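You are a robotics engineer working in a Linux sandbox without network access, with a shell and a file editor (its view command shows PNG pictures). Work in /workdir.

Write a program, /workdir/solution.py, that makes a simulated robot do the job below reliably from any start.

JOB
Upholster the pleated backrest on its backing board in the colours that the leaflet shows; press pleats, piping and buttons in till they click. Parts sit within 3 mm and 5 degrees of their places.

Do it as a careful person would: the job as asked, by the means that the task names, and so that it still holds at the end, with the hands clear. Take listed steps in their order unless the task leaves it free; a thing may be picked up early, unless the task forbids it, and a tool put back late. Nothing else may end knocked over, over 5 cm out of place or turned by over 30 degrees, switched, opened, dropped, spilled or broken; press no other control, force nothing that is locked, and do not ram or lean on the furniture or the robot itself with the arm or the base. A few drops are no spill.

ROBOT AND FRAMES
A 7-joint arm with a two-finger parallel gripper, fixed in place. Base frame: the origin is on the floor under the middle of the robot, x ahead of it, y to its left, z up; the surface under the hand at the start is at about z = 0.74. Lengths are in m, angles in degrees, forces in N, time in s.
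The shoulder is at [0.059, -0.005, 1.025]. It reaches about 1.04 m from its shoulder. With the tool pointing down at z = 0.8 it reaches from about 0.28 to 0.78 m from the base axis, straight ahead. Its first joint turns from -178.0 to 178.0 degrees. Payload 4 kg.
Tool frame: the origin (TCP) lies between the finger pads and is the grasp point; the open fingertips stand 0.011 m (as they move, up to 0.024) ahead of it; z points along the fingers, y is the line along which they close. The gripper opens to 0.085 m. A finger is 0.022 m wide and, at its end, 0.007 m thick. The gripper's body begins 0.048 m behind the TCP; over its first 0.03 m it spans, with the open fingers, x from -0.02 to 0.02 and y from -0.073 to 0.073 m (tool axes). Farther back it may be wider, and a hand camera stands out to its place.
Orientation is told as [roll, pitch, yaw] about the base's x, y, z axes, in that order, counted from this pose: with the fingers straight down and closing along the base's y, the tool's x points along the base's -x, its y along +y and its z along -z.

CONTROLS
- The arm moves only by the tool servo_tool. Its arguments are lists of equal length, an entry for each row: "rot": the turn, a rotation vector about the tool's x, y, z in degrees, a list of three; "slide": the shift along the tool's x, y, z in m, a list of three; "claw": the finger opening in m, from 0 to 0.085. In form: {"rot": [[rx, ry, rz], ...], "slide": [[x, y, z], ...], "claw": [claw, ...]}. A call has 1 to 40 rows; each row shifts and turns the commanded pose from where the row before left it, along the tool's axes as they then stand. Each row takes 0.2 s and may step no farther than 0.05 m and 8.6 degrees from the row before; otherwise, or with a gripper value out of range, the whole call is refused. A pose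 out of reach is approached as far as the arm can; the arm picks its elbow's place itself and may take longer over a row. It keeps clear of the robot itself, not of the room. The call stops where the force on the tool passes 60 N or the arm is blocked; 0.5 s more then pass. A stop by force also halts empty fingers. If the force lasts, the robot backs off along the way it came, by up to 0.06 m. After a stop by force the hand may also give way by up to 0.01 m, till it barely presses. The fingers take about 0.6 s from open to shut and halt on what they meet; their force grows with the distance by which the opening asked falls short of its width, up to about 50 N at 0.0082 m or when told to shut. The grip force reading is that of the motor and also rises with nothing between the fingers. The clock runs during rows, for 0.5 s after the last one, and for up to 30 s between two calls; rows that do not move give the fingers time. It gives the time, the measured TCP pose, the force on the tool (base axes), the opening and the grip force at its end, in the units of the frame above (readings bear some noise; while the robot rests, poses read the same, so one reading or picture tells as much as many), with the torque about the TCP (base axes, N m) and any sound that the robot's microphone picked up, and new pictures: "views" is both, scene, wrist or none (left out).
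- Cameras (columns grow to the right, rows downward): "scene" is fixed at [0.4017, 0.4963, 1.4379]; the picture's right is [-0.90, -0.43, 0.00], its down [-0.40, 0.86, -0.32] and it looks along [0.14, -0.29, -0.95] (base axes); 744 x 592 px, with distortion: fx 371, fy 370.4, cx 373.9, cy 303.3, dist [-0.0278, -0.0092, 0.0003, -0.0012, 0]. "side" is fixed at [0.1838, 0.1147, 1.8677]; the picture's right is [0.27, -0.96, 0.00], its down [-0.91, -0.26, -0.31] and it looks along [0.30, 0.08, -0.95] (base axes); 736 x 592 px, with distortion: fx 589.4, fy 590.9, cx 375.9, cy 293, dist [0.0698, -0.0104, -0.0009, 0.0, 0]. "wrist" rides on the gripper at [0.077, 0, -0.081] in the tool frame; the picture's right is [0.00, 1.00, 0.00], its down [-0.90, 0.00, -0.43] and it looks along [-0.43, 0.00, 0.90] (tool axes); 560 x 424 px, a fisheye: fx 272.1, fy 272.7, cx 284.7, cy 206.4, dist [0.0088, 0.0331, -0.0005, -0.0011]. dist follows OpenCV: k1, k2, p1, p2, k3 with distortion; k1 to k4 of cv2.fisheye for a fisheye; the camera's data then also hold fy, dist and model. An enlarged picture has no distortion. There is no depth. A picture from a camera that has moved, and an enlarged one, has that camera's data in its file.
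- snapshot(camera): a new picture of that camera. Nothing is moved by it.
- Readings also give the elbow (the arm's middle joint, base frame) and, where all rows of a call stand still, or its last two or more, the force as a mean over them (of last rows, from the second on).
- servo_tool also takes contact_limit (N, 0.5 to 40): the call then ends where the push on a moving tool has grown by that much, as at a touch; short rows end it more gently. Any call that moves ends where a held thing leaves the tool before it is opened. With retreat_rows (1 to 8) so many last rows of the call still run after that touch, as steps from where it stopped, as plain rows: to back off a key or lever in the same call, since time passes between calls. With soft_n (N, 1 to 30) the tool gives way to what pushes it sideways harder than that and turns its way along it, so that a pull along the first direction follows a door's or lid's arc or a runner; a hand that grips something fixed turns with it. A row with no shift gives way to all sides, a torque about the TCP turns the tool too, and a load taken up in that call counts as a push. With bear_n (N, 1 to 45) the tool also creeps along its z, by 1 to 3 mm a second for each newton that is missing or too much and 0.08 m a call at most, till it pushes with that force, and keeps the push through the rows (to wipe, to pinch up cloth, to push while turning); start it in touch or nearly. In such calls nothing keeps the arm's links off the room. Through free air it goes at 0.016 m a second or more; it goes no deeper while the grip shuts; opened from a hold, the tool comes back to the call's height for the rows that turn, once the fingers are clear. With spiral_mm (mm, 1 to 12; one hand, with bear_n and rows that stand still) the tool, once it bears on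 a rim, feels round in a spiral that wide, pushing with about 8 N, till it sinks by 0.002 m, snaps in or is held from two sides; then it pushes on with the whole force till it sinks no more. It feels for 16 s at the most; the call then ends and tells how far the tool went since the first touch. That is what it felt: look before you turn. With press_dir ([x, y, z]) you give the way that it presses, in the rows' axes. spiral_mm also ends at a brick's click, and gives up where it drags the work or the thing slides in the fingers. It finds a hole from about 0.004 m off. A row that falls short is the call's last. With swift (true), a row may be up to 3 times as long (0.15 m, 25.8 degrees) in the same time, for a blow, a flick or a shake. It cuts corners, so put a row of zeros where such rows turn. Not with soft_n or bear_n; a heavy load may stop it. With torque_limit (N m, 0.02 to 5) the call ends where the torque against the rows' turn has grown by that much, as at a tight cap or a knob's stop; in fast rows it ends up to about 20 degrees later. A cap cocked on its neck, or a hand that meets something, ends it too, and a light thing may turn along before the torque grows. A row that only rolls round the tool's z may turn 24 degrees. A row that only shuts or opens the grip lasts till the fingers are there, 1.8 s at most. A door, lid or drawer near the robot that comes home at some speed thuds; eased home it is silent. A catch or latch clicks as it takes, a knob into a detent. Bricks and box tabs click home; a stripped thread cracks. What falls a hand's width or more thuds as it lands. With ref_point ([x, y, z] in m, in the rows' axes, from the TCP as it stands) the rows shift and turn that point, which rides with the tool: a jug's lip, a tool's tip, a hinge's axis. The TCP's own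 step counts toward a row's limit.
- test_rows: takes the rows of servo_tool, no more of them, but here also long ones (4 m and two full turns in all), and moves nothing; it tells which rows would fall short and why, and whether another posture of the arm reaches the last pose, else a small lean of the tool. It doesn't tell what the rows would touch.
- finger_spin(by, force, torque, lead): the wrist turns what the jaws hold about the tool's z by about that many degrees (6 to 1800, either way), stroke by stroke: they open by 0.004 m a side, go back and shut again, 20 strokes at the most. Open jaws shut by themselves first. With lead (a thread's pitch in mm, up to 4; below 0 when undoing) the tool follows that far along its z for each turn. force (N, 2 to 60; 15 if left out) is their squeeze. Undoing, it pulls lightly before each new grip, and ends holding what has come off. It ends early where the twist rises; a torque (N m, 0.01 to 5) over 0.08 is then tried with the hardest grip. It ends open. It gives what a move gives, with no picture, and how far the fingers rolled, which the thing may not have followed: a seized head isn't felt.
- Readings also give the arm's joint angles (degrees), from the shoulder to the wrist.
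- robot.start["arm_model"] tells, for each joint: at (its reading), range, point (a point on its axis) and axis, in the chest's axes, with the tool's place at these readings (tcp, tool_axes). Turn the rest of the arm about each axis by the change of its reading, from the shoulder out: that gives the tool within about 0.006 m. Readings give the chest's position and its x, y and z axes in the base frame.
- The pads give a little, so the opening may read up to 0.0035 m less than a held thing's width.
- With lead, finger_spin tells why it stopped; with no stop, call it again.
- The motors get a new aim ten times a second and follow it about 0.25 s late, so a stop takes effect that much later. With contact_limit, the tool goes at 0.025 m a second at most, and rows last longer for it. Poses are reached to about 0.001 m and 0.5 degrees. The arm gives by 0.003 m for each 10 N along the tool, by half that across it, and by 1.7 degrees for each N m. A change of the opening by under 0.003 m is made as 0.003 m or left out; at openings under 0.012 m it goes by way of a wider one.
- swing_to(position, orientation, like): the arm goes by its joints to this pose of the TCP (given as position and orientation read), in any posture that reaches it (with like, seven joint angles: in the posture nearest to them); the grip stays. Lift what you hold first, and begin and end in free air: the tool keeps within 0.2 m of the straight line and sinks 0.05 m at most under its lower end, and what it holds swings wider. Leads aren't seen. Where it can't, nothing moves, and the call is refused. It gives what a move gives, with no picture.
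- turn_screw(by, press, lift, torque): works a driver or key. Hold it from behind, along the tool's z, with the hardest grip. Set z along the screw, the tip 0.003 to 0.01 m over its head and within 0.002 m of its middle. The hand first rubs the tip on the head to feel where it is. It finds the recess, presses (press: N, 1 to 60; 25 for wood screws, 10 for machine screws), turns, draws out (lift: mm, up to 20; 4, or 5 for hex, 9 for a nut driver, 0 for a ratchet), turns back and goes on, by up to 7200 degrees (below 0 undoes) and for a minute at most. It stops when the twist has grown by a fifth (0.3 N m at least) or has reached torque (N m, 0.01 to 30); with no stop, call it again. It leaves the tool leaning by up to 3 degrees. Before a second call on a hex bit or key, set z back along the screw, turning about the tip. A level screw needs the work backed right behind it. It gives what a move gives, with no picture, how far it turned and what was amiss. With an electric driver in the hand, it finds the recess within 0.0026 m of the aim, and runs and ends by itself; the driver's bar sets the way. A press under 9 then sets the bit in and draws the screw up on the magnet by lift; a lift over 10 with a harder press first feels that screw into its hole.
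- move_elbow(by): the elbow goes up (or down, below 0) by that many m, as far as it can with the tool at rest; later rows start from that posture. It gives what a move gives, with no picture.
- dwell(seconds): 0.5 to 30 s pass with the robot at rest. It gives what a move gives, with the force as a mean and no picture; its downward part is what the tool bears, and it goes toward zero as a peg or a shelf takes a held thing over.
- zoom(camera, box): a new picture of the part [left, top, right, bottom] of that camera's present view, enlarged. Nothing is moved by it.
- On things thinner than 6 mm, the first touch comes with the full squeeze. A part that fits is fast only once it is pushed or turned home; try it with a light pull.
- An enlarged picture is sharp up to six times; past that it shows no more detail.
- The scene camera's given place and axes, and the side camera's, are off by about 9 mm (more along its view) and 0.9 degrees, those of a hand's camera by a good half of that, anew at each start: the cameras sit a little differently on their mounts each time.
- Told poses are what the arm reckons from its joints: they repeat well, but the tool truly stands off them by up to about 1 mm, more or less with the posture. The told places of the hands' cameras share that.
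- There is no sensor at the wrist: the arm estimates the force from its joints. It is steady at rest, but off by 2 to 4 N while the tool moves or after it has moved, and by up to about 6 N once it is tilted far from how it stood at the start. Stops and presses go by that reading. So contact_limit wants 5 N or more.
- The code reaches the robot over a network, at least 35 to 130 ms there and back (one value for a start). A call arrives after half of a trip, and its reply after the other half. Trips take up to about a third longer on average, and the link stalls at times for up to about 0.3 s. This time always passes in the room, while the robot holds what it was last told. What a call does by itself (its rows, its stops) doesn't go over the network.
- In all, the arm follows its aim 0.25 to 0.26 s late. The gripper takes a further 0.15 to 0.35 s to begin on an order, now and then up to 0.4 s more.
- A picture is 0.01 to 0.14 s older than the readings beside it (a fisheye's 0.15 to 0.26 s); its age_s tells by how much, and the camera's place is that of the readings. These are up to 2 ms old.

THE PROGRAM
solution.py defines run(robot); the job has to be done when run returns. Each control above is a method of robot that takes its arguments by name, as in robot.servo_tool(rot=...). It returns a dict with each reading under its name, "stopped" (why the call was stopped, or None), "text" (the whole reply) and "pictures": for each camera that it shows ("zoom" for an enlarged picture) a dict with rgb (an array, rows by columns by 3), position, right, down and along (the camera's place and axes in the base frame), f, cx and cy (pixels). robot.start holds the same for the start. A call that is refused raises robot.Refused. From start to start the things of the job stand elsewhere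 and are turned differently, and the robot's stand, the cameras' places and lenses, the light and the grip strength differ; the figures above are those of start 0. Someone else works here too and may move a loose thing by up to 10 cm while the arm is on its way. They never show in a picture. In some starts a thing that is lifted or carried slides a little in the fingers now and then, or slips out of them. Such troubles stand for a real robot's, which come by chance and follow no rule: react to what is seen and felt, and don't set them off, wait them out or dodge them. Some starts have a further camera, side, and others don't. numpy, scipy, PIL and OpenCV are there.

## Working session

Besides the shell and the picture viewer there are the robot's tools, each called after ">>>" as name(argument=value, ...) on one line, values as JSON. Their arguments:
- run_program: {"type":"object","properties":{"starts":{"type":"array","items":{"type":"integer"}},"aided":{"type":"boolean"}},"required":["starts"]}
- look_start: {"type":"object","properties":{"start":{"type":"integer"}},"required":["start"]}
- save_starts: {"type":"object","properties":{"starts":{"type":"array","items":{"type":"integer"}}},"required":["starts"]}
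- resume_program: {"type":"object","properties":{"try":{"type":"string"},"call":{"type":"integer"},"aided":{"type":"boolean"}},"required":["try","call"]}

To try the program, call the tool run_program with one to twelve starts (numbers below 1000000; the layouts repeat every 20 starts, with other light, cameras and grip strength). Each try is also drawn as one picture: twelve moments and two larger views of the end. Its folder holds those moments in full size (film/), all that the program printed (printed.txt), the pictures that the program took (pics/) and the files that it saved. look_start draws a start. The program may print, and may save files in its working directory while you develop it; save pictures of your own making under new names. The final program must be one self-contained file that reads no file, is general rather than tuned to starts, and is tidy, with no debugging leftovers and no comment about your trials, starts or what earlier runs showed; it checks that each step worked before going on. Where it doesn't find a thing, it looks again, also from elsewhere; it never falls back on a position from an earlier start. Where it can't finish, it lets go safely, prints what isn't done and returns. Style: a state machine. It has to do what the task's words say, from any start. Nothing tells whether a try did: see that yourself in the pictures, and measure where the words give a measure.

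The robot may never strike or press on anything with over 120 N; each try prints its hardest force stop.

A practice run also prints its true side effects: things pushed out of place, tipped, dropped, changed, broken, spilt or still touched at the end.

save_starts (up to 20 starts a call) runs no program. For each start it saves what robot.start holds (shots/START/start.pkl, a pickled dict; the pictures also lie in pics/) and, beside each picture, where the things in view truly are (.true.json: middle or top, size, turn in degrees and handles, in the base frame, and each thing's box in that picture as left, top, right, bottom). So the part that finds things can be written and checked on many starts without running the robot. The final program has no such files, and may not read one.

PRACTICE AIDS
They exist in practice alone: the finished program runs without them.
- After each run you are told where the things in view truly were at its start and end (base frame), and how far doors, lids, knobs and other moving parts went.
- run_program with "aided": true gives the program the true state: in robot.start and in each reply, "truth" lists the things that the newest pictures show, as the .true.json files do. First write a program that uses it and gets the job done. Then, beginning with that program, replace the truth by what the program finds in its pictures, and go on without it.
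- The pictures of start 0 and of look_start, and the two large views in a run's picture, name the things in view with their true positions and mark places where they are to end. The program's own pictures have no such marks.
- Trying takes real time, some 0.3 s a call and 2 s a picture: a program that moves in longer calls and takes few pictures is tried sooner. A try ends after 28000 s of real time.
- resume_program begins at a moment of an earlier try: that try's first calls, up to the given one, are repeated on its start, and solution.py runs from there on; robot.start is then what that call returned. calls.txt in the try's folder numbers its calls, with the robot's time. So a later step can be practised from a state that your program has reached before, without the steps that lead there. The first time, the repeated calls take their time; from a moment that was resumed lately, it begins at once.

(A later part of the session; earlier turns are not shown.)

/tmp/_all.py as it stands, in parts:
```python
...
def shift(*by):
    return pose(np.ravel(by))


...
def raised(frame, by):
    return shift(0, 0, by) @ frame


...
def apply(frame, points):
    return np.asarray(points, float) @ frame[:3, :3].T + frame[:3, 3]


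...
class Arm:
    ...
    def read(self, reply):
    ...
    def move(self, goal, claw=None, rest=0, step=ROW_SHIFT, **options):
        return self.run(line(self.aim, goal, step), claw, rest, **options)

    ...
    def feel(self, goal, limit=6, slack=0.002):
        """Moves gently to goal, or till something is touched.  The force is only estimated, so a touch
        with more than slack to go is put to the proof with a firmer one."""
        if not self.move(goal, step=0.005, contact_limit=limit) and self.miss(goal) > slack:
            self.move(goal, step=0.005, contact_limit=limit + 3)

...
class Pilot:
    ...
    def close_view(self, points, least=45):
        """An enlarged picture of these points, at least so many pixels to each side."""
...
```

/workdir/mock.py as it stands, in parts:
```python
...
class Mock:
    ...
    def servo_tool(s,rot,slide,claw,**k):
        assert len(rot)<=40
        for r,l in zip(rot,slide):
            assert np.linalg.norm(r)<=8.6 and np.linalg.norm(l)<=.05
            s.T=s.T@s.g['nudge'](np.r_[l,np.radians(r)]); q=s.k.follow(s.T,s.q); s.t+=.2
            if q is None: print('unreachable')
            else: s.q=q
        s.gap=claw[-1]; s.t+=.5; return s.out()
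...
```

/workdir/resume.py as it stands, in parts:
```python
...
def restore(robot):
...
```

```bash
cd /workdir; cat src/h_pilot.py src/d_board.py; cat devtools.py t25.py t24.py st.sh tr.sh; ls runs
```

```text
# ---------------------------------------------------------------------------------------------
# Going places and looking
# ---------------------------------------------------------------------------------------------

CLEARANCE, LOWEST_FLIGHT, HOVER = 0.012, 0.78, 0.06


def easiest(arm, options, worst=1.5):
    """Of (cost, tool, ...) options, the one that is best once the arm's strain is counted, or None."""
    best = None
    for option in sorted(options, key=lambda option: option[0]):
        if best is not None and option[0] >= best[0] - 0.3:
            break
        joints = arm.model.posture(option[1])
        if joints is not None and arm.model.strain(joints) < worst:
            cost = option[0] + arm.model.strain(joints)
            best = (cost, *option[1:]) if best is None or cost < best[0] else best
    return best


def headroom(relief, tools, opening, load):
    """How far each tool pose has to rise for the hand, and the points that it carries, to fly freely."""
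    points = finger_points(round(1000 * opening))[:60]
    needed = relief.rise(tools, opening, 0.009)
    if load is not None:
        points, needed = np.r_[points, load], np.maximum(needed, relief.overlap(tools, load, 0.009))
    lowest = (tools[..., 2, :3] @ points.T).min(-1) + tools[..., 2, 3]
    return np.maximum(needed, LOWEST_FLIGHT - lowest) + CLEARANCE


def routes(arm, relief, board, goal, opening, load):
    """Paths that take the hand, and the points that it carries, up, across and down to goal; shortest first."""
    ends = apply(inverse(board), [arm.aim[:3, 3], goal[:3, 3]])
    found = []
    for lane, long_way in itertools.product((None, 0.02, -0.06), (0, 1)):
        corners = [] if lane is None else apply(board, [[lane, y, z] for _, y, z in ends + 0.2 * (ends[::-1] - ends)])
        across = np.array([arm.aim] + sweep(arm.aim, goal, corners, long_way))
        dense = np.array([tool for a, b in zip(across, across[1:]) for tool in (a, blend(a, b, 0.5))] + [goal])
        needed = dense[:, 2, 3] + headroom(relief, dense, opening, load)
        level = np.maximum(across[:, 2, 3], ndimage.maximum_filter1d(needed, 5)[::2])
        level = np.minimum(np.maximum.accumulate(level), np.maximum.accumulate(level[::-1])[::-1])
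        level = np.max(level - 0.015 * np.abs(np.subtract(*np.indices((len(level),) * 2))), 1)
        stops = [raised(tool, z - tool[2, 3]) for tool, z in zip(across, level)]
        stops = [arm.aim, *stops, goal]
        path = [tool for a, b in zip(stops, stops[1:]) for tool in line(a, b, 0.048) if np.abs(a - b).max() > 1e-4] or [goal]
        found.append((len(path) + 100 * (level.max() - across[:, 2, 3].max()), path))
    return [path for _, path in sorted(found, key=lambda route: route[0])]


class Pilot:
    """Moves the hand about over the bench and takes its pictures."""

    def __init__(self, robot):
        self.robot, self.arm = robot, Arm(robot)
        self.lens, self.mount = View(robot.start["pictures"]["wrist"]), np.eye(4)
        self.tint = self.table = None

    def route(self, bench, goal, load=None, claw=None):
        """The easiest path to goal that the arm can follow, or None."""
        arm, options = self.arm, []
        for path in routes(arm, bench.relief(), bench.frame, goal, max(arm.gap, claw or 0), load):
            postures = arm.model.track(path, arm.joints)
            if postures:
                strains = [arm.model.strain(joints) for joints in postures]
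                options.append((0.03 * len(path) + strains[-1] + 0.3 * max(strains), len(options), path))
                if max(strains) < 1:
                    break
        return min(options)[2] if options else None

    def travel(self, bench, goal, load=None, claw=None):
        """Takes the hand to goal over the bench, by the joints if rows will not do."""
        arm = self.arm
        if arm.joints[5] < 0 and load is None:
            self.unwind(bench, goal, load)
        path = self.route(bench, goal, load, claw)
        if path is not None and not arm.fly(path, claw):
            raise Trouble("the hand was stopped on its way: " + arm.stopped)
        if arm.miss(goal) > 0.01:
            note("SWING", path is None, arm.miss(goal))  # DEV
            self.unwind(bench, goal, load)
            path = self.route(bench, goal, load, claw)
            if path is None or not arm.fly(path, claw) or arm.miss(goal) > 0.01:
                raise Trouble("the arm found no way to a pose")

    def hover(self, bench, tool, load=None, claw=None):
        """Takes the hand to the lowest pose, straight over this one, at which it can fly freely."""
        above = raised(tool, max(0, headroom(bench.relief(), tool, self.arm.gap if claw is None else claw, load)))
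        if self.arm.miss(above) > 0.0025 or claw is not None:
            self.travel(bench, above, load, claw)
        if self.arm.miss(above) > 0.0025:
            self.arm.move(above)

    def lower(self, bench, tool, load=None, claw=None, beyond=0.0):
        """Comes gently down on a pose, or so far beyond it, and tells how far above it the hand ended."""
        self.hover(bench, tool, load, claw)
        self.arm.feel(raised(tool, -beyond), slack=beyond + 0.003)
        return self.arm.tool[2, 3] - tool[2, 3]

    def unwind(self, bench, goal, load):
        """Gives the arm a fresh posture, high over the near side of the board."""
        arm = self.arm
        high = shift(apply(bench.frame, [-0.05, 0, 0.3]))
        here = high @ pose(axes=frame_from(np.zeros(3), arm.tool[:3, 0], -Z)[:3, :3])
        path = self.route(bench, here, load)
        arm.fly(path or line(arm.aim, raised(arm.aim, max(0.02, high[2, 3] - arm.tool[2, 3]))))
        for side in (goal[:3, 0], bench.frame[:3, 0]):
            there = high @ frame_from(np.zeros(3), side, -Z)
            joints = arm.model.posture(there)
            if joints is not None and arm.swing(there, joints):
                return

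    def vantage(self, bench, target, distance, sides, aside=np.zeros(3)):
        """An easy pose from which the camera sees target as steeply as may be, from a point this far aside."""
        arm, options = self.arm, []
        outward = unit((target - arm.model.shoulder) * [1, 1, 0])
        for (rank, side), back in itertools.product(enumerate(sides), np.arange(-0.12, 0.25, 0.03)):
            eye = target + aside + distance * Z - back * outward
            axes = frame_from(np.zeros(3), side, target - eye) @ turn(Y, 12.5)
            tool = shift(eye) @ axes @ shift(-CAMERA_ON_TOOL[:3, 3])
            if bench.relief().rise(tool, OPEN, 0.009) < -0.015 and arm.model.in_reach(tool, 0.01):
                options.append((10 * abs(back) + 0.3 * rank, tool))
        best = easiest(arm, options)
        if best is None:
            raise Trouble("there is no pose to look from")
        return best[1]

    def develop(self, view):
        """Sets a view's camera right and sorts its colours, once the camera and the table are known."""
        if self.tint is not None:
            view.remount(self.mount)
            view.classify(self.tint, self.table)
        return view

    def wide_view(self):
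        return self.develop(View(self.robot.snapshot(camera="wrist")["pictures"]["wrist"], self.arm.tool, self.arm.gap))

    def close_view(self, points, least=45):
        """An enlarged picture of these points, at least so many pixels to each side."""
        self.lens.camera = self.arm.tool @ self.mount @ CAMERA_ON_TOOL
        size, pixels = np.array(self.lens.rgb.shape[1::-1]), self.lens.project(points)
        pixels = np.clip(pixels[np.abs(pixels).max(1) < 5000], 0, size)
        if not len(pixels):
            return self.wide_view()
        half = np.clip(np.ptp(pixels, axis=0).max() / 2 + 12, least, 190)
        middle = np.clip((pixels.min(0) + pixels.max(0)) / 2, half, size - half)
        reply = self.robot.zoom(camera="wrist", box=[int(k) for k in np.r_[middle - half, middle + half]])
        return self.develop(View(reply["pictures"]["zoom"], self.arm.tool, self.arm.gap))


# ---------------------------------------------------------------------------------------------
# The backing board.  Its frame lies on its face: x away from the robot, y along its long sides.
# ---------------------------------------------------------------------------------------------

TABLE_Z, BOARD_Z = 0.740, 0.752
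BOARD_HALF = np.array([0.128, 0.160])
BOARD_HOLES = np.array([[x, y, 0] for x in (-0.098, 0.098) for y in (-0.1, 0, 0.1)])


def spot_board(views):
    """The board's rough frame, as a wooden rectangle on the green top, or None."""
    cell = 0.006
    xs, ys = np.arange(-0.3, 1.1, cell), np.arange(-1.0, 1.0, cell)
    points = plane(np.eye(4), xs, ys, BOARD_Z)
    wood, green = np.zeros((2, len(xs), len(ys)), np.float32)
    for view in views:
        table = table_chroma([view])
        if table is not None:
            rgb = view.sample(cv2.blur(view.rgb, (3, 3)), points)
            tint, lit = chroma(rgb) - table, rgb[..., 1] > 60
            wood += lit & (tint[..., 0] > 0.28) & (tint[..., 0] < 0.8) & (tint[..., 1] < -0.1)
            green += lit & (np.linalg.norm(tint, axis=-1) < 0.1)
    wood, green = np.minimum(wood, 1), np.minimum(green, 1)
    around = grid(*[np.arange(-42, 43) * cell] * 2)
    best, board = 0.5, None
    for yaw in range(0, 180, 3):
        beyond = (np.abs(around @ turn(Z, yaw)[:2, :2]) - BOARD_HALF).max(-1)
        face, rim = np.float32(beyond < 0), np.float32((beyond > 0.004) & (beyond < 0.03))
        face, rim = face / face.sum(), rim / rim.sum()
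        score = cv2.filter2D(wood, -1, face - rim) + cv2.filter2D(green, -1, 0.6 * rim - 2 * face)
        i, j = np.unravel_index(score.argmax(), score.shape)
        if score[i, j] > best:
            centre = np.array([xs[i], ys[j], BOARD_Z])
            away = turn(Z, yaw)[:3, 0] @ centre > 0
            best, board = score[i, j], shift(centre) @ turn(Z, yaw if away else yaw + 180)
    return board


def dark_spots(view, frame, near, within, radius=0.0035):
    """Round dark holes in the frame's plane, no farther than within from near, the clearest first."""
    cell = 0.00025 if within < 0.02 else 0.0005
    steps = np.arange(-within - 3 * radius, within + 3 * radius, cell)
    points = plane(frame @ shift(near), steps, steps)
    light = view.sample(view.rgb[..., 0], points)
    off = np.linalg.norm(grid(*[np.arange(-int(2.2 * radius / cell), int(2.2 * radius / cell) + 1) * cell] * 2), axis=-1)
    core, ring = np.float32(off < 0.7 * radius), np.float32((off > 1.5 * radius) & (off < 2.1 * radius))
    inner = cv2.filter2D(light, -1, core / core.sum())
    outer = cv2.erode(cv2.blur(light, (5, 5)), ring.astype(np.uint8))
    contrast = (outer - inner) / (outer + 20)
    peaks = (contrast > 0.25) & (contrast == ndimage.maximum_filter(contrast, len(off)))
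    half, spots = len(off) // 2, []
    for i, j in sorted(np.argwhere(peaks), key=lambda peak: -contrast[tuple(peak)]):
        if min(i, j) >= half and max(i, j) < len(steps) - half:
            window = np.s_[i - half:i + half + 1, j - half:j + half + 1]
            darkness = (np.median(light[window][ring > 0]) - light[window]) / (outer[i, j] - inner[i, j])
            weight = np.clip(2.5 * darkness - 0.75, 0, 1) * (off < 1.6 * radius)
            spots.append(np.tensordot(weight, points[window], 2) / weight.sum())
    return spots


def match_holes(view, board, within):
    """The board's holes in this view: the numbers of those found, and their pixels."""
    found = [(number, spot) for number, hole in enumerate(BOARD_HOLES)
             for spot in dark_spots(view, board, hole, within)[:3]]
    holes = BOARD_HOLES[[number for number, _ in found]] @ [1, 1j, 0]
    spots = np.array([apply(inverse(board), spot) @ [1, 1j, 0] for _, spot in found])
    best = []
    for a, b in itertools.combinations(range(len(found)), 2):
        stretch = (spots[a] - spots[b]) / (holes[a] - holes[b]) if holes[a] != holes[b] else 0
        if abs(stretch - 1) < 5 * within:
            misses = np.abs(spots[a] + stretch * (holes - holes[a]) - spots)
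            best = max(best, [found[k] for k in np.flatnonzero(misses < 0.002 + 0.1 * within)], key=len)
    return [number for number, _ in best], view.project(np.reshape([spot for _, spot in best], (-1, 3)))


def calibrate(views, board):
    """Fits the hand camera's mounting error and the board's frame to the holes seen in these views,
    allowing each view the small error of the arm's own reckoning.  None if they do not agree."""
    def place(values):
        mount = CAMERA_ON_TOOL @ nudge(values[:6]) @ inverse(CAMERA_ON_TOOL)
        for view, error in zip(views, values[9:].reshape(-1, 6)):
            view.remount(nudge(error) @ mount)
        return mount, board @ nudge([values[6], values[7], 0, 0, 0, values[8]])

    def misses(values):
        frame = place(values)[1]
        return np.concatenate([(view.project(apply(frame, BOARD_HOLES[numbers])) - pixels).ravel() / 0.3
                               for view, (numbers, pixels) in zip(views, matches)] + [values / spread])

    spread = np.r_[[0.01] * 3, [0.012] * 3, [1] * 3, ([0.0008] * 3 + [0.002] * 3) * len(views)]
    values = np.zeros(len(spread))
    for within in (0.035, 0.012):
        frame = place(values)[1]
        matches = [match_holes(view, frame, within) for view in views]
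        matches = [(numbers, pixels) if len(numbers) > 2 and (within < 0.02 or not view.fisheye) else ([], np.zeros((0, 2)))
                   for view, (numbers, pixels) in zip(views, matches)]
        if sum(len(numbers) > 0 for numbers, _ in matches) < 2:
            return None
        values = least_squares(misses, values, loss="soft_l1", x_scale=np.minimum(spread, 0.01), max_nfev=25).x
    note("calibration", values[:6], "views", np.abs(values[9:].reshape(-1, 6)[:, :3]).max(1), [len(n) for n, _ in matches])  # DEV
    return place(values) if np.median(np.abs(misses(values))) < 2 else None



import pickle as _pk, os as _os
_LOG=[]; _N=[0]
def _w(s):
    with open('log.txt','a') as f: f.write(s+'\n')
def trace(arm,o):
    arm.clock=o['clock']
    t=[l for l in o['text'].split('\n') if not l.startswith(('clock','position','orient','wrist_f','ft_t','finger_g','gripper_f','joint','elbow','chest'))]
    _w(f"   > t{o['clock']} {o['position']} {o['orientation']} F{o['wrist_force']} gap {o['finger_gap']} q{[round(x) for x in o['joint angles']]} {' | '.join(t)[:160].replace('the force on the tool changed by as much as was asked; the commanded pose now lies on the row','touch').replace('s line, as far along as the tool got','')}")
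def _r(x):
    if isinstance(x,(float,np.floating)): return round(float(x),4)
    if isinstance(x,np.integer): return int(x)
    if isinstance(x,np.ndarray): return [_r(k) for k in (x.round(1) if np.abs(x).max(initial=0)>1.01 else x.round(3))] if x.ndim else _r(float(x))
    if isinstance(x,(list,tuple)): return [_r(k) for k in x]
    if isinstance(x,dict): return {k:_r(v) for k,v in x.items()}
    return x
def note(*a):
    a=_r(a)
    with np.printoptions(precision=4,suppress=True,linewidth=200): _w(' '.join(str(x) for x in a))
def keep(name,thing):
    _N[0]+=1
    with open(f'k{_N[0]:03d}_{name}.pkl','wb') as f: _pk.dump(thing,f)
def keep_state(job,name,views=()):
    b=job.bench; T=lambda ts:[(t.kind,t.colour,t.frame,getattr(t,'share',0)) for t in ts]
    if name=='stock': note('stock',[(t.kind[0]+t.colour[0],(apply(inverse(b.frame),t.centre)*1000).round().astype(int).tolist(),round(float(t.share),2)) for t in b.stands+b.loose])
    note('keep',_N[0]+1,name,job.arm.clock)
    keep(name,dict(frame=b.frame,table=b.table,ground=b.ground[::5,::5].copy(),things=T(b.stands+b.loose),placed=T(b.placed),mount=job.pilot.mount,tint=job.pilot.tint,
        part=job.part and T([job.part])[0],held=job.held,tool=job.arm.tool,joints=job.arm.joints,approach=job.approach,todo=job.todo and T(job.todo),
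        views=[dict(v.__dict__,layers={},rgb=v.rgb.astype(np.uint8)) for v in views]))
# montage of kept views: run:k:j ...
import dev,pickle,glob,sys
globals().update(dev.env('j')); from montage import montage
ims=[]
for a in sys.argv[2:]:
    run,k,j=a.split(':'); d=pickle.load(open(glob.glob(f'runs/{run}/k{int(k):03d}_*.pkl')[0],'rb')); v=dev.revive(globals(),d['views'][int(j)])
    t=Thing(*d['part'][:3])
    if d['held'] is not None: t=t.at(d['tool']@d['held'])
    im=dev.draw(globals(),v,[t])
    if v.fisheye:
        c=np.clip(v.project(t.centre).astype(int),110,np.array(im.shape[1::-1])-110); im=cv2.resize(im[c[1]-110:c[1]+110,c[0]-110:c[0]+110],(560,560),interpolation=cv2.INTER_CUBIC)
    cv2.putText(im,a[-9:],(5,25),0,.8,(0,0,255),2); ims.append(im)
montage(ims,int(sys.argv[1]),'v/w.png',.6)
# way_inward on kept states: run k...
import dev,pickle,glob,sys,time
globals().update(dev.env('k')); from montage import montage
def state(run,k):
    d=pickle.load(open(glob.glob(f'runs/{run}/k{k:03d}_*.pkl')[0],'rb')); b=Bench(d['frame']); b.table=d['table']; b.ground=np.kron(d['ground'],np.ones((5,5),np.float32))
    for kk,c,f,s in d['things']: (b.stands if c=='wood' else b.loose).append(Thing(kk,c,f))
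    b.placed=[Thing(*t[:3]) for t in d['placed']]
    return d,b
if __name__=='__main__':
  ims=[]
  for run,k in (('025_start24',1),('025_start23',1),('025_start22',1),('025_start21',1)):
    d,b=state(run,2); arm=dev.arm_of(globals(),int(run[9:])); marks=[]
    b.loose=[t for t in b.loose if t.kind=='button']
    for t in list(b.loose):
        p=plan_taking(b.relief(t),arm,t)
        if not p: print('no plan'); continue
        b.loose.remove(t); gr=p[1]; load=apply(inverse(gr.tool)@t.frame,t.points); t0=time.time()
        W=way_inward(b,raised(gr.tool,.008),gr.width,load,.09); b.loose.append(t)
        print(run,round(p[0],1),b.edge_room(apply(t.frame,t.points)).min().round(3),len(W),W and b.edge_room(apply(W[-1],load)).min().round(3),round(time.time()-t0,2))
        if W: marks+=[(np.array([w[:3,3] for w in W]),(255,255,255)),(apply(W[-1],load),(0,0,255))]
    ims.append(dev.relief_pic(globals(),b,marks)[:,100:650])
  montage(ims,4,'v/w.png',.7)
#!/bin/bash
# steps & troubles, compact: run [tail]
grep -E "^(STEP|TROUBLE|SWING|inward|keep .* (stock|look))" /workdir/runs/$1/log.txt | sed -e "s/'final': //;s/'width': /w/;s/'give': /g/;s/'skew': /sk/;s/'cost': /c/;s/'opening': /o/;s/^STEP //" | awk '/^keep/{k=$2" "$3" "$4; if($3=="stock")print k; next} {key=$1$2$3; if(k~/look/){print $0" @"k; k=""} else if($1!~/^[0-9]/) print}' | tail -${2:-30} | cut -c1-150
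#!/bin/bash
# context of each trouble: run [before] [which]
grep -v '^   e' /workdir/runs/$1/log.txt | grep -vE '^(options|== choose)' | sed -e 's/mean force: [^|]*//' -e "s/'final': //;s/'width': /w/;s/'give': /g/;s/'skew': /sk/;s/'cost': /c/;s/'opening': /o/" | awk -v B=${2:-10} -v W=${3:-0} '{L[NR]=$0} /^TROUBLE/{n++; if(W==0||W==n){print "--- " n; for(i=NR-B;i<=NR;i++) print L[i]}}' | cut -c1-${4:-200}
002_start0
003_start7
004_start7
005_start7
006_start7
007_start7
008_start7
009_start7
010_start7
011_start7
012_start7
013_start0
013_start13
014_start0
014_start1
014_start2
014_start3
014_start4
014_start5
014_start6
014_start7
014_start8
014_start9
015_start10
015_start11
015_start12
015_start13
015_start14
015_start15
015_start16
015_start17
015_start18
015_start19
016_start0
016_start1
016_start11
017_start13
017_start14
018_start13
018_start14
019_start7
020_start7
021_start17
021_start5
021_start7
022_start7
023_start7
024_start7
025_start21
025_start22
025_start23
025_start24
026_start26
026_start28
026_start29
026_start30
026_start32
026_start36
```

```bash
cd /workdir; ./st.sh 026_start29 40; echo; ./st.sh 026_start36 40; ls runs/026_start29 | tr '\n' ' ' | cut -c1-2500
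```

```text
13 place pleat [0.36, 0.301, 0.758] {w0.046, g0.009, True, sk0, c0.0088, o0.06} [0.0, 0.0, -1.0] @23 look 294.3
12 place strip [0.565, -0.306, 0.762] {w0.013, g0.002, True, sk0, c0.0198, o0.027} [0.0, 0.139, -0.99] @27 look 323.9
11 place strip [0.393, -0.305, 0.762] {w0.013, g0.002, True, sk0, c0.0227, o0.027} [0.0, 0.139, -0.99] @31 look 365.1
10 place strip [0.39, -0.413, 0.746] {w0.0328, g0.0035, True, sk0, c0.3323, o0.0468} [0.0, 0.0, -1.0] @35 look 411.5
SWING True 0.5936
9 place strip [0.595, -0.454, 0.746] {w0.0328, g0.0035, True, sk0, c0.249, o0.0468} [0.0, 0.0, -1.0] @39 look 490.2
8 place bolster [0.506, -0.23, 0.76] {w0.05, g0.005, True, sk0, c0.0, o0.064} [0.0, 0.0, -1.0] @43 look 541.0
7 place bolster [0.478, -0.151, 0.76] {w0.05, g0.005, True, sk0, c0.0, o0.064} [0.0, 0.0, -1.0] @47 look 580.0
6 place button [0.31, 0.548, 0.751] {w0.022, g0.007, True, sk0, c0.0, o0.036} [0.538, -0.375, -0.755] @51 look 626.4
inward 15 [0.065, -0.075, 0.0]
5 place button [0.524, 0.276, 0.751] {w0.022, g0.007, True, sk0, c0.8884, o0.036} [0.498, -0.177, -0.849] @55 look 670.3
SWING True 0.1456
TROUBLE the arm found no way to a pose
59 stock 751.8
4 park button [0.505, 0.257, 0.751] {w0.022, g0.007, False, sk0, c1.9464, o0.027} [-0.019, -0.205, -0.979] @60 look 772.4
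4 place button [0.463, 0.316, 0.751] {w0.022, g0.007, True, sk0, c0.1344, o0.036} [-0.498, 0.043, -0.866] @62 look 805.6
TROUBLE a button's shank did not find its hole
69 stock 893.5
4 place button [0.462, 0.316, 0.751] {w0.022, g0.007, True, sk0, c0.8886, o0.036} [-0.654, 0.055, -0.755] @70 look 913.6
3 park button [0.676, 0.465, 0.752] {w0.012, g0.0015, False, sk0, c3.2444, o0.02} [0.338, 0.009, -0.941] @74 look 955.1
inward 6 [-0.005, -0.03, 0.0]
3 place button [0.424, 0.312, 0.751] {w0.022, g0.007, True, sk0, c0.896, o0.036} [0.443, -0.288, -0.849] @76 look 998.8
2 park button [0.54, 0.558, 0.751] {w0.012, g0.0015, False, sk-15, c3.9389, o0.023} [0.099, 0.034, -0.995] @80 look 1036.3
inward 24 [-0.06, -0.085, 0.0]
2 place button [0.435, 0.334, 0.751] {w0.022, g0.007, True, sk0, c0.0, o0.036} [0.363, -0.547, -0.755] @82 look 1073.7
TROUBLE the hand cannot get at a button
86 stock 1127.2
TROUBLE the hand cannot get at a button
87 stock 1157.1
TROUBLE the hand cannot get at a button
88 stock 1186.0
TROUBLE the hand cannot get at a button
89 stock 1217.2
TROUBLE the hand cannot get at a button
90 stock 1246.9
TROUBLE the hand cannot get at a button
91 stock 1276.8
TROUBLE the hand cannot get at a button
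92 stock 1305.5
TROUBLE the hand cannot get at a button

53 stock 598.2
6 place button [0.314, 0.628, 0.795] {w0.022, g0.002, True, sk0, c0.0, o0.036} [0.0, 0.0, -1.0] @54 look 614.7
TROUBLE a button's shank did not find its hole
61 stock 685.2
6 place button [0.313, 0.627, 0.795] {w0.022, g0.002, True, sk0, c0.0, o0.036} [0.0, 0.0, -1.0] @62 look 703.4
TROUBLE a button's shank did not find its hole
69 stock 774.6
6 place button [0.362, 0.468, 0.752] {w0.022, g0.007, True, sk0, c0.0, o0.036} [0.61, -0.24, -0.755] @70 look 796.6
5 place button [0.237, 0.516, 0.751] {w0.022, g0.007, True, sk0, c1.0, o0.027} [-0.418, 0.506, -0.755] @74 look 838.7
inward 2 [0.01, -0.01, 0.0]
4 park button [0.2, 0.632, 0.752] {w0.006, g0.0025, False, sk0, c1.6444, o0.014} [0.1, -0.18, -0.979] @78 look 884.1
inward 20 [0.025, -0.1, 0.0]
4 place button [0.337, 0.435, 0.751] {w0.022, g0.007, True, sk0, c0.1344, o0.036} [-0.431, -0.253, -0.866] @80 look 917.0
3 park button [0.26, 0.702, 0.751] {w0.006, g0.0025, False, sk0, c2.0397, o0.014} [0.268, -0.012, -0.963] @84 look 972.1
inward 31 [-0.04, -0.15, 0.0]
3 place button [0.338, 0.431, 0.751] {w0.022, g0.007, True, sk0, c0.1344, o0.036} [-0.475, -0.156, -0.866] @86 look 1009.8
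2 park button [0.333, 0.669, 0.751] {w0.012, g0.0015, False, sk15, c3.6056, o0.023} [0.115, 0.127, -0.985] @90 look 1054.3
2 park button [0.333, 0.669, 0.751] {w0.012, g0.0015, False, sk15, c3.6056, o0.023} [0.115, 0.127, -0.985] @91 look 1072.5
2 park button [0.333, 0.669, 0.751] {w0.012, g0.0015, False, sk15, c3.6056, o0.023} [0.115, 0.127, -0.985] @92 look 1091.0
2 park button [0.333, 0.669, 0.751] {w0.012, g0.0015, False, sk15, c3.6056, o0.026} [0.115, 0.127, -0.985] @93 look 1109.5
2 park button [0.333, 0.669, 0.751] {w0.012, g0.0015, False, sk15, c3.6056, o0.023} [0.115, 0.127, -0.985] @94 look 1127.8
2 park button [0.333, 0.669, 0.752] {w0.012, g0.0015, False, sk15, c3.6056, o0.023} [0.115, 0.127, -0.985] @95 look 1146.0
2 park button [0.333, 0.669, 0.751] {w0.012, g0.0015, False, sk15, c3.6056, o0.023} [0.115, 0.127, -0.985] @96 look 1164.7
2 park button [0.333, 0.669, 0.751] {w0.012, g0.0015, False, sk15, c3.6056, o0.023} [0.115, 0.127, -0.985] @97 look 1183.0
2 park button [0.333, 0.669, 0.751] {w0.012, g0.0015, False, sk15, c3.6056, o0.023} [0.115, 0.127, -0.985] @98 look 1201.4
2 park button [0.333, 0.669, 0.751] {w0.012, g0.0015, False, sk15, c3.6056, o0.023} [0.115, 0.127, -0.985] @99 look 1219.7
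2 park button [0.333, 0.669, 0.751] {w0.012, g0.0015, False, sk15, c3.6056, o0.023} [0.115, 0.127, -0.985] @100 look 1238.6
2 park button [0.333, 0.669, 0.751] {w0.012, g0.0015, False, sk15, c3.6056, o0.023} [0.115, 0.127, -0.985] @101 look 1257.5
2 park button [0.333, 0.669, 0.752] {w0.012, g0.0015, False, sk15, c3.6056, o0.023} [0.115, 0.127, -0.985] @102 look 1275.8
2 park button [0.333, 0.669, 0.751] {w0.012, g0.0015, False, sk15, c3.6056, o0.023} [0.115, 0.127, -0.985] @103 look 1293.5
2 park button [0.333, 0.669, 0.752] {w0.012, g0.0015, False, sk15, c3.6056, o0.023} [0.115, 0.127, -0.985] @104 look 1311.0
2 park button [0.333, 0.669, 0.751] {w0.012, g0.0015, False, sk15, c3.6056, o0.023} [0.115, 0.127, -0.985] @105 look 1329.8
2 park button [0.333, 0.669, 0.751] {w0.012, g0.0015, False, sk15, c3.6056, o0.023} [0.115, 0.127, -0.985] @106 look 1348.7
2 park button [0.333, 0.669, 0.752] {w0.012, g0.0015, False, sk15, c3.6056, o0.023} [0.115, 0.127, -0.985] @107 look 1367.0
2 park button [0.333, 0.669, 0.751] {w0.012, g0.0015, False, sk15, c3.6056, o0.023} [0.115, 0.127, -0.985] @108 look 1385.3
2 park button [0.333, 0.669, 0.751] {w0.012, g0.0015, False, sk15, c3.6056, o0.023} [0.115, 0.127, -0.985] @109 look 1403.1
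2 park button [0.333, 0.669, 0.751] {w0.012, g0.0015, False, sk15, c3.6056, o0.023} [0.115, 0.127, -0.985] @110 look 1421.6
2 park button [0.333, 0.669, 0.751] {w0.012, g0.0015, False, sk15, c3.6056, o0.023} [0.115, 0.127, -0.985] @111 look 1439.1
2 park button [0.333, 0.669, 0.751] {w0.012, g0.0015, False, sk15, c3.6056, o0.026} [0.115, 0.127, -0.985] @112 look 1457.0
TROUBLE no headway is being made @113 look 1475.1
calls.txt film film.png k001_survey.pkl k002_stock.pkl k003_look.pkl k004_hand.pkl k005_hand.pkl k006_done.pkl k007_look.pkl k008_hand.pkl k009_hand.pkl k010_done.pkl k011_look.pkl k012_hand.pkl k013_look.pkl k014_hand.pkl k015_hand.pkl k016_done.pkl k017_look.pkl k018_hand.pkl k019_hand.pkl k020_done.pkl k021_look.pkl k022_stock.pkl k023_look.pkl k024_hand.pkl k025_hand.pkl k026_done.pkl k027_look.pkl k028_hand.pkl k029_hand.pkl k030_done.pkl k031_look.pkl k032_hand.pkl k033_hand.pkl k034_done.pkl k035_look.pkl k036_hand.pkl k037_hand.pkl k038_done.pkl k039_look.pkl k040_hand.pkl k041_hand.pkl k042_done.pkl k043_look.pkl k044_hand.pkl k045_hand.pkl k046_done.pkl k047_look.pkl k048_hand.pkl k049_hand.pkl k050_done.pkl k051_look.pkl k052_hand.pkl k053_hand.pkl k054_done.pkl k055_look.pkl k056_hand.pkl k057_hand.pkl k058_done.pkl k059_stock.pkl k060_look.pkl k061_hand.pkl k062_look.pkl k063_hand.pkl k064_hand.pkl k065_hand.pkl k066_hand.pkl k067_hand.pkl k068_hand.pkl k069_stock.pkl k070_look.pkl k071_hand.pkl k072_hand.pkl k073_done.pkl k074_look.pkl k075_hand.pkl k076_look.pkl k077_hand.pkl k078_hand.pkl k079_done.pkl k080_look.pkl k081_hand.pkl k082_look.pkl k083_hand.pkl k084_hand.pkl k085_done.pkl k086_stock.pkl k087_stock.pkl k088_stock.pkl k089_stock.pkl k090_stock.pkl k091_stock.pkl k092_stock.pkl log.txt pics printed.txt solution.py 
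```

```bash
cd /workdir; export OMP_NUM_THREADS=1; ./tr.sh 026_start29 45 3 260 | tail -46; python3 t25.py 4 026_start29:63:0 026_start29:64:0 026_start29:65:0 026_start29:66:0 026_start29:67:0 026_start29:68:0 026_start29:71:0 026_start29:72:0
```

```text
STEP 4 place button [0.461, 0.316, 0.751] {w0.022, g0.007, True, sk0, c0.1344, o0.036} [-0.498, 0.039, -0.866]
== look
   > t801.4 [0.4839, 0.3108, 0.8757] [1.4, -4.1, -4.4] F[-0.7, 0.3, 1.7] gap 0.0851 q[15, 42, -37, 88, 31, 57, 114] 
   > t803.0 [0.484, 0.3109, 0.8761] [1.4, -4.1, -4.4] F[-0.9, -0.2, 0.6] gap 0.0851 q[28, 37, -15, 89, 14, 52, 128] 
   > t805.6 [0.496, 0.3132, 0.8195] [0.1, 30.1, -4.5] F[0.5, -0.8, 1.5] gap 0.0851 q[20, 65, -21, 50, 1, 91, 143] 
keep 62 look 805.6
refit button [1.8, 0.1, -0.1] up [0.988, 0.0, 0.152] z 0.7514 [[56.3392, 0.9976], [55.25, 1.0]]
STEP 4 place button [0.463, 0.316, 0.751] {w0.022, g0.007, True, sk0, c0.1344, o0.036} [-0.498, 0.043, -0.866]
== grip
   > t810.0 [0.4677, 0.3155, 0.8175] [0.0, 30.0, -5.1] F[-0.3, 0.0, 1.3] gap 0.0363 q[19, 62, -21, 59, 0, 85, 141] 
   > t812.7 [0.4678, 0.3157, 0.7667] [0.0, 30.0, -5.1] F[-1.2, -0.3, 2.6] gap 0.0363 q[19, 66, -21, 60, 1, 81, 142] 
   > t813.9 [0.4679, 0.3157, 0.7671] [0.0, 30.0, -5.1] F[-1.1, -0.2, 2.8] gap 0.0211 q[19, 66, -21, 60, 1, 81, 142] 
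   > t815.8 [0.4674, 0.3154, 0.8224] [0.0, 30.0, -5.1] F[-0.2, -0.7, -0.2] gap 0.0211 q[20, 61, -21, 59, 0, 86, 141] 
keep 63 hand 815.8
in hand button [[[0.358, 0.292, 0.242], [-0.3, -0.4, 0.0], [42.6, 1.0]], [[-0.153, 0.353, 1.001], [-0.1, -0.2, 0.0], [42.8, 1.0]]]
== carry
   > t825.3 [0.592, -0.0343, 0.864] [-0.2, -51.0, 80.1] F[-2.3, 1.1, 3.2] gap 0.0211 q[-10, 57, 36, 83, -71, 94, -33] 
   > t826.9 [0.5917, -0.0343, 0.8641] [-0.2, -50.9, 80.1] F[-0.2, 1.3, 2.9] gap 0.0211 q[-20, 53, 16, 82, -59, 82, -39] 
== insert_button
keep 64 hand 826.9
in hand button [[[-0.053, -0.025, 0.134], [0.9, -0.3, -0.1], [36.5, 0.9]], [[0.228, 0.023, -0.401], [0.8, -1.7, -0.3], [37.0, 0.9]]]
hole off [-0.363, 0.501, 0.445] [-0.393, 0.653, -0.0]
   > t829.4 [0.5918, -0.034, 0.8507] [-0.1, -50.9, 80.0] F[-0.4, 0.5, 2.2] gap 0.0211 q[-20, 55, 15, 82, -59, 82, -38] stopped in row 5: touch'
   > t830.6 [0.5916, -0.0342, 0.8503] [0.2, -50.9, 79.9] F[-0.2, 0.5, 3.3] gap 0.0211 q[-21, 55, 15, 82, -59, 82, -38] stopped in row 3: touch'
keep 65 hand 830.6
in hand button [[[-0.356, 0.057, 0.117], [-0.2, -0.2, 0.0], [37.0, 0.9]], [[-0.391, -0.005, 0.125], [-0.4, -0.8, 0.1], [37.1, 0.9]]]
tip [1.0, 0.6, -1.3] [0.5, -2.4, 0.0]
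   > t832.9 [0.5915, -0.031, 0.8629] [0.5, -50.4, 80.1] F[-1.1, -0.3, 1.1] gap 0.0211 q[-20, 53, 16, 82, -58, 82, -39] 
   > t834.4 [0.5911, -0.0307, 0.8526] [0.5, -50.3, 80.1] F[0.1, 0.1, 4.6] gap 0.0211 q[-20, 54, 15, 82, -59, 81, -38] stopped in row 4: touch'
   > t835.6 [0.5914, -0.0317, 0.8524] [0.5, -50.2, 80.1] F[-1.0, 0.8, 4.3] gap 0.0211 q[-20, 54, 15, 82, -58, 81, -39] stopped in row 3: touch'
keep 66 hand 835.6
in hand button [[[1.7, 0.0, 0.1], [-0.4, 0.8, 0.1], [36.3, 0.9]], [[-1.2, 0.0, 3.5], [0.0, -0.7, -0.0], [37.5, 0.9]]]
tip [-0.8, -2.2, 0.6] [-0.531, -0.986, 0.0]
   > t838.0 [0.5913, -0.0308, 0.8637] [0.3, -51.2, 79.8] F[-0.6, 1.1, 2.6] gap 0.0211 q[-21, 53, 15, 82, -59, 82, -39] 
   > t839.7 [0.5915, -0.0316, 0.8521] [0.2, -51.1, 79.8] F[-0.4, 0.9, 3.5] gap 0.0211 q[-21, 54, 15, 82, -59, 81, -38] stopped in row 5: touch'
   > t840.9 [0.5914, -0.0318, 0.8522] [0.2, -51.1, 79.8] F[-0.9, 1.6, 2.1] gap 0.0211 q[-21, 54, 14, 82, -59, 81, -38] stopped in row 3: touch'
keep 67 hand 840.9
in hand button [[[-0.24, 0.068, -0.324], [0.1, 0.7, -0.0], [34.8, 0.9]], [[-2.3, 0.2, 1.8], [0.4, -2.3, -0.1], [36.8, 0.9]]]
tip [-0.15, -0.913, 0.379] [0.011, -0.072, 0.0]
   > t843.3 [0.5911, -0.0318, 0.8639] [0.6, -51.6, 79.5] F[0.0, 2.0, 2.0] gap 0.0211 q[-21, 54, 14, 82, -59, 82, -39] 
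   > t844.9 [0.5914, -0.0317, 0.8521] [0.6, -51.6, 79.5] F[-0.6, 1.5, 2.9] gap 0.0211 q[-21, 55, 14, 82, -59, 82, -38] stopped in row 5: touch'
   > t846.1 [0.5911, -0.0319, 0.8521] [0.1, -51.8, 80.0] F[-1.1, 1.4, 3.2] gap 0.0211 q[-22, 55, 14, 82, -59, 81, -38] stopped in row 3: touch'
keep 68 hand 846.1
in hand button [[[-0.394, -0.076, -0.215], [0.3, 0.3, -0.1], [33.2, 0.9]], [[-2.8, -0.1, 2.4], [0.5, -1.7, -0.1], [39.8, 1.0]]]
tip [0.14, 0.301, 0.5] [0.4, 1.5, 0.0]
TROUBLE a button's shank did not find its hole
```

View /workdir/v/w.png

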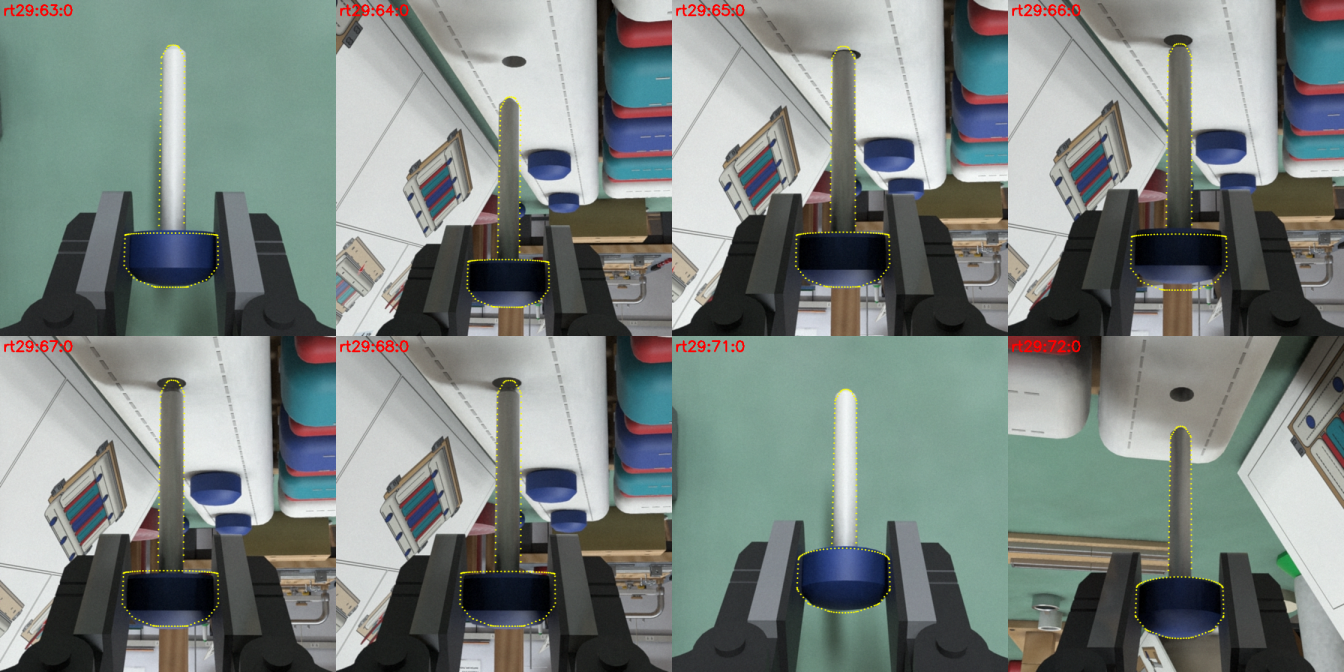

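```bash
cd /workdir; cat resume.py; cat build.py; grep -n -E "^ *[0-9]+.*8(2[6-9]|3[0-9]|4[0-9])\.[0-9]" runs/026_start29/calls.txt | head -30; head -3 runs/026_start29/calls.txt
```

```text
# resume.py RUN K [extra.py | state]: solution.py that restores the job from kept state K
import sys,glob,pickle,base64,zlib,os,subprocess
run,k,extra=sys.argv[1:4]; subprocess.run(['python3','build.py','dev'],stdout=subprocess.DEVNULL)
d=pickle.load(open(glob.glob(f'runs/{run}/k{int(k):03d}_*.pkl')[0],'rb')); d.pop('views')
first=sys.argv[4] if len(sys.argv)>4 else run
st=pickle.load(open(glob.glob(f'runs/{first}/k001_survey.pkl')[0],'rb'))['start']; st=dict(st,pictures={'wrist':dict(st['pictures']['wrist'],rgb=st['pictures']['wrist']['rgb']*0)})
blob=base64.b64encode(zlib.compress(pickle.dumps((d,st)))).decode()
code=f'''
def restore(robot):
    import base64,zlib
    d,st=_pk.loads(zlib.decompress(base64.b64decode("{blob}")))
    for key in ('arm_model','chest position','pictures'): robot.start[key]=st[key]
    if 'position' not in robot.start: robot.start.update({{k:v for k,v in robot.dwell(seconds=0.5).items() if k!='pictures'}})
    job=Job(robot); b=job.bench=Bench(d['frame']); b.table=d['table']; b.ground=np.kron(d['ground'],np.ones((5,5),np.float32))
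    def T(x):
        t=Thing(*x[:3]); t.share=x[3]; return t
    for x in d['things']: (b.stands if x[1]=='wood' else b.loose).append(T(x))
    b.placed=[T(x) for x in d['placed']]; job.todo=[T(x) for x in d['todo']] if d['todo'] else None
    job.pilot.mount,job.pilot.tint,job.pilot.table=d['mount'],d['tint'],coarse_plane(b.frame,TABLE_Z)[b.table]
    job.arm.claw=0 if job.arm.gap<0.002 else job.arm.gap; job.part=d['part'] and T(d['part'])
    return job
'''
code+=open(extra).read() if extra.endswith('.py') else f'def run(robot):\n    job=restore(robot); job.locate=job.{extra}; job.run()\n'
open('solution.py','a').write(code); compile(open('solution.py').read(),'s','exec')
import sys,glob,re
# build.py final | dev [upto] [extra.py]
mode=sys.argv[1]; upto=sys.argv[2] if len(sys.argv)>2 else 'z'
code=''.join(open(f).read() for f in sorted(glob.glob('src/*.py')) if f.split('/')[-1][0]<=upto)
if mode=='final':
    code=''.join(l for l in code.splitlines(True) if not l.rstrip().endswith('# DEV')).rstrip()+'\n'
else:
    code+=open('devtools.py').read()
    for f in sys.argv[3:]: code+=open(f).read()
open('solution.py','w').write(code); compile(code,'solution.py','exec'); print(len(code.splitlines()),'lines')
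412:412 826.9 s move_elbow
413:413 827.1 s zoom
414:414 829.4 s servo_tool
415:415 830.6 s servo_tool
416:416 830.7 s zoom
417:417 832.9 s servo_tool
418:418 834.4 s servo_tool
419:419 835.6 s servo_tool
420:420 835.8 s zoom
421:421 838.0 s servo_tool
422:422 839.7 s servo_tool
423:423 840.9 s servo_tool
424:424 841.0 s zoom
425:425 843.3 s servo_tool
426:426 844.9 s servo_tool
427:427 846.1 s servo_tool
428:428 846.2 s zoom
429:429 847.6 s servo_tool
1 8.8 s servo_tool
2 8.9 s zoom
3 12.6 s servo_tool
```

```bash
cd /workdir; cat dev.py | head -80; cat x2.py | head -30
```

```text
import glob, pickle, json, numpy as np
def load(upto='z'):
    code=''.join(open(f).read() for f in sorted(glob.glob('/workdir/src/*.py')) if f.split('/')[-1][0]<=upto)
    return code
def env(upto='z'):
    g={'trace':lambda *a,**k:None,'note':lambda *a,**k:None,'keep':lambda *a,**k:None,'keep_state':lambda *a,**k:None}
    open('/tmp/_all.py','w').write(load(upto)); exec(compile(load(upto),'/tmp/_all.py','exec'),g); return g
def survey(i): return pickle.load(open(glob.glob(f'/workdir/runs/01[45]_start{i}/k001_survey.pkl')[0],'rb'))
def truth(i):
    T={}
    for c in ('scene','side','wrist'):
        for t in json.load(open(f'/workdir/shots/{i}/pics/000_{c}.true.json'))['things']: T[(t['name'],tuple(t['centre']))]=t
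    return list(T.values())
def views(g,i,tags=("cal","survey","board")):
    m,b=pickle.load(open('/workdir/v/cal.pkl','rb'))[i]
    S=survey(i)['shots']; V=[g['View'](p,t,0.085) for tag,p,t in S if tag in tags]
    table=g['table_chroma']([g['View'](p) for tag,p,t in S if tag=='survey'])
    for v in V: v.remount(m); v.classify(table)
    return V,b
def draw(g,v,things,scale=1,box=None,hand=False):
    import cv2
    im=np.ascontiguousarray(np.clip(v.rgb[...,::-1],0,255).astype(np.uint8))
    if hand: im[v.layers['sight']<.5]=im[v.layers['sight']<.5]//2+np.uint8([60,0,60])
    im=cv2.resize(im,None,fx=scale,fy=scale,interpolation=cv2.INTER_CUBIC)
    for t in things:
        for c,p,o in g['outlines'](v,t,90):
            for x in v.project(p): cv2.circle(im,tuple(int(round(((k+.5)*scale-.5)*4)) for k in x),3,(0,255,255),-1,cv2.LINE_AA,2)
    if box is not None: im=im[int(box[1]*scale):int(box[3]*scale),int(box[0]*scale):int(box[2]*scale)]
    return im
def revive(g,d):
    v=g['View'].__new__(g['View']); v.__dict__.update(d); v.rgb=np.float32(v.rgb); return v
def shots(g,run):
    d=pickle.load(open(glob.glob(f'/workdir/runs/{run}/k*_survey.pkl')[0],'rb'))
    return [(t,revive(g,v)) for t,v in d['shots']],d
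def stock(g,i=None,run=None):
    """calibrated views + bench from an old survey (i) or a run"""
    if run:
        S,d=shots(g,run)
        for t,v in S: v.told=g['pose']((v.tool@g['CAMERA_ON_TOOL'])[:3,3],v.told[:3,:3])
        m,b=g['calibrate']([v for t,v in S if t!='leaflet'],d['board'])
    else:
        m,b=pickle.load(open('/workdir/v/cal.pkl','rb'))[i]; S=[('survey' if t=='board' else t,g['View'](p,T,.085)) for t,p,T in survey(i)['shots']]
    V=[v for t,v in S if t=='survey']; tint=g['table_chroma'](V); bench=g['Bench'](b)
    for t,v in S: v.remount(m); v.classify(tint)
    bench.table=g['table_top'](V,b); pts=g['coarse_plane'](b,.74)[bench.table]
    for t,v in S: v.classify(tint,pts)
    return S,V,bench
def relief_pic(g,bench,marks=()):
    import cv2
    h=bench.relief().grown[0]; im=cv2.applyColorMap(np.uint8(np.clip((h-.74)/.08,0,1)**.6*255),cv2.COLORMAP_TURBO)
    if bench.table is not None: im[np.kron(~bench.table,np.ones((5,5),bool))&(h<.741)]=90
    for pts,c in marks:
        q=((g['apply'](g['inverse'](bench.frame),pts)[:,:2]-g['ORIGIN'])*1000).astype(int)
        for a,b in q: cv2.circle(im,(int(b),int(a)),1,c,-1)
    return np.ascontiguousarray(im[::-1,::-1])
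def load_bench(g,a):
    d=pickle.load(open(f'/workdir/v/bench_{a}.pkl','rb')); b=g['Bench'](d['frame']); b.table=d['table']; b.ground=np.kron(d['ground'],np.ones((5,5),np.float32))
    for k,c,f,s in d['things']:
        t=g['Thing'](k,c,f); t.share=s; (b.stands if c=='wood' else b.loose).append(t)
    return b
def arm_of(g,i):
    class R: start=pickle.load(open(f'/workdir/shots/{i%20}/start.pkl','rb'))
    return g['Arm'](R)
def run(robot):
    P=Pilot(robot); arm=P.arm; out=[]; rng=np.random.default_rng(0); m=arm.model
    C=[]
    for _ in range(120000):
        j=rng.uniform(m.range[:,0]+.25,m.range[:,1]-.25); j[0]=rng.uniform(-1.6,0.2); j[1]=rng.uniform(0.2,1.1); j[2]=rng.uniform(-1.5,1.5)
        T,pts,_=m.forward(j); c=T@CAMERA_ON_TOOL
        if T[2,3]<1.1 or pts[3:,2].min()<1.1 or np.linalg.norm(T[:2,3])<0.3 or np.linalg.norm(pts[5,:2])<0.3: continue
        C.append((angle_between(c[:3,2],np.array([0,.2,1.3])-c[:3,3]),len(C),j,T))
    C.sort(); n=0
    for a,_,j,T in C[:400:4]:
        lean = Rotation.from_matrix(T[:3, :3] @ TOOL_DOWN).as_euler("xyz", degrees=True)
        try: arm.read(robot.swing_to(position=T[:3,3].tolist(),orientation=lean.tolist(),like=np.degrees(j).tolist()))
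        except robot.Refused as e:
            note(round(a),str(e)); continue
        print(round(a),arm.tool[:3,3].round(2)); out.append(P.wide_view()); n+=1
        if n==3: break
    keep('mast',[dict(v.__dict__,rgb=v.rgb.astype(np.uint8)) for v in out])
```

```bash
cd /workdir; cat > x3.py <<'EOF'
def run(robot):
    job=restore(robot); arm=job.arm; arm.claw=0; P=job.pilot
    base=arm.tool.copy(); ims=[]
    def shot():
        v=P.close_view(apply(arm.tool,[[0.05,0,0.05],[-0.01,0,0.0]]),80); ims.append(v.rgb.astype(np.uint8))
    for n,(dx,dy) in enumerate([(0,0),(0.003,-0.002),(-0.003,-0.002),(0,-0.006),(0,0.001)]):
        if n:
            arm.move(shift(dx,dy,0.012)@base); arm.feel(shift(dx,dy,-0.005)@base)
        z0=arm.tool[2,3]; t0=arm.clock
        o=arm.robot.servo_tool(rot=[[0,0,0]]*3,slide=[[0,0,0]]*3,claw=[0]*3,bear_n=8,spiral_mm=5,press_dir=(-arm.aim[2,:3]).round(4).tolist())
        arm.read(o); arm.aim=arm.tool
        print(n,'sank',round(1000*(z0-arm.tool[2,3]),1),'t',round(arm.clock-t0,1),((arm.tool[:3,3]-base[:3,3])*1000).round(1),o['stopped'],arm.gap,o['text'].split('\n')[0][:200],arm.force)
        shot()
        arm.move(raised(arm.aim,base[2,3]+0.012-arm.aim[2,3]),step=0.01); shot()
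    cv2.imwrite('m.png',np.vstack([np.hstack([cv2.resize(i,(280,280)) for i in ims[k::2]]) for k in (0,1)])[...,::-1])
EOF
python3 resume.py 026_start29 66 x3.py
```

```text
(no output)
```

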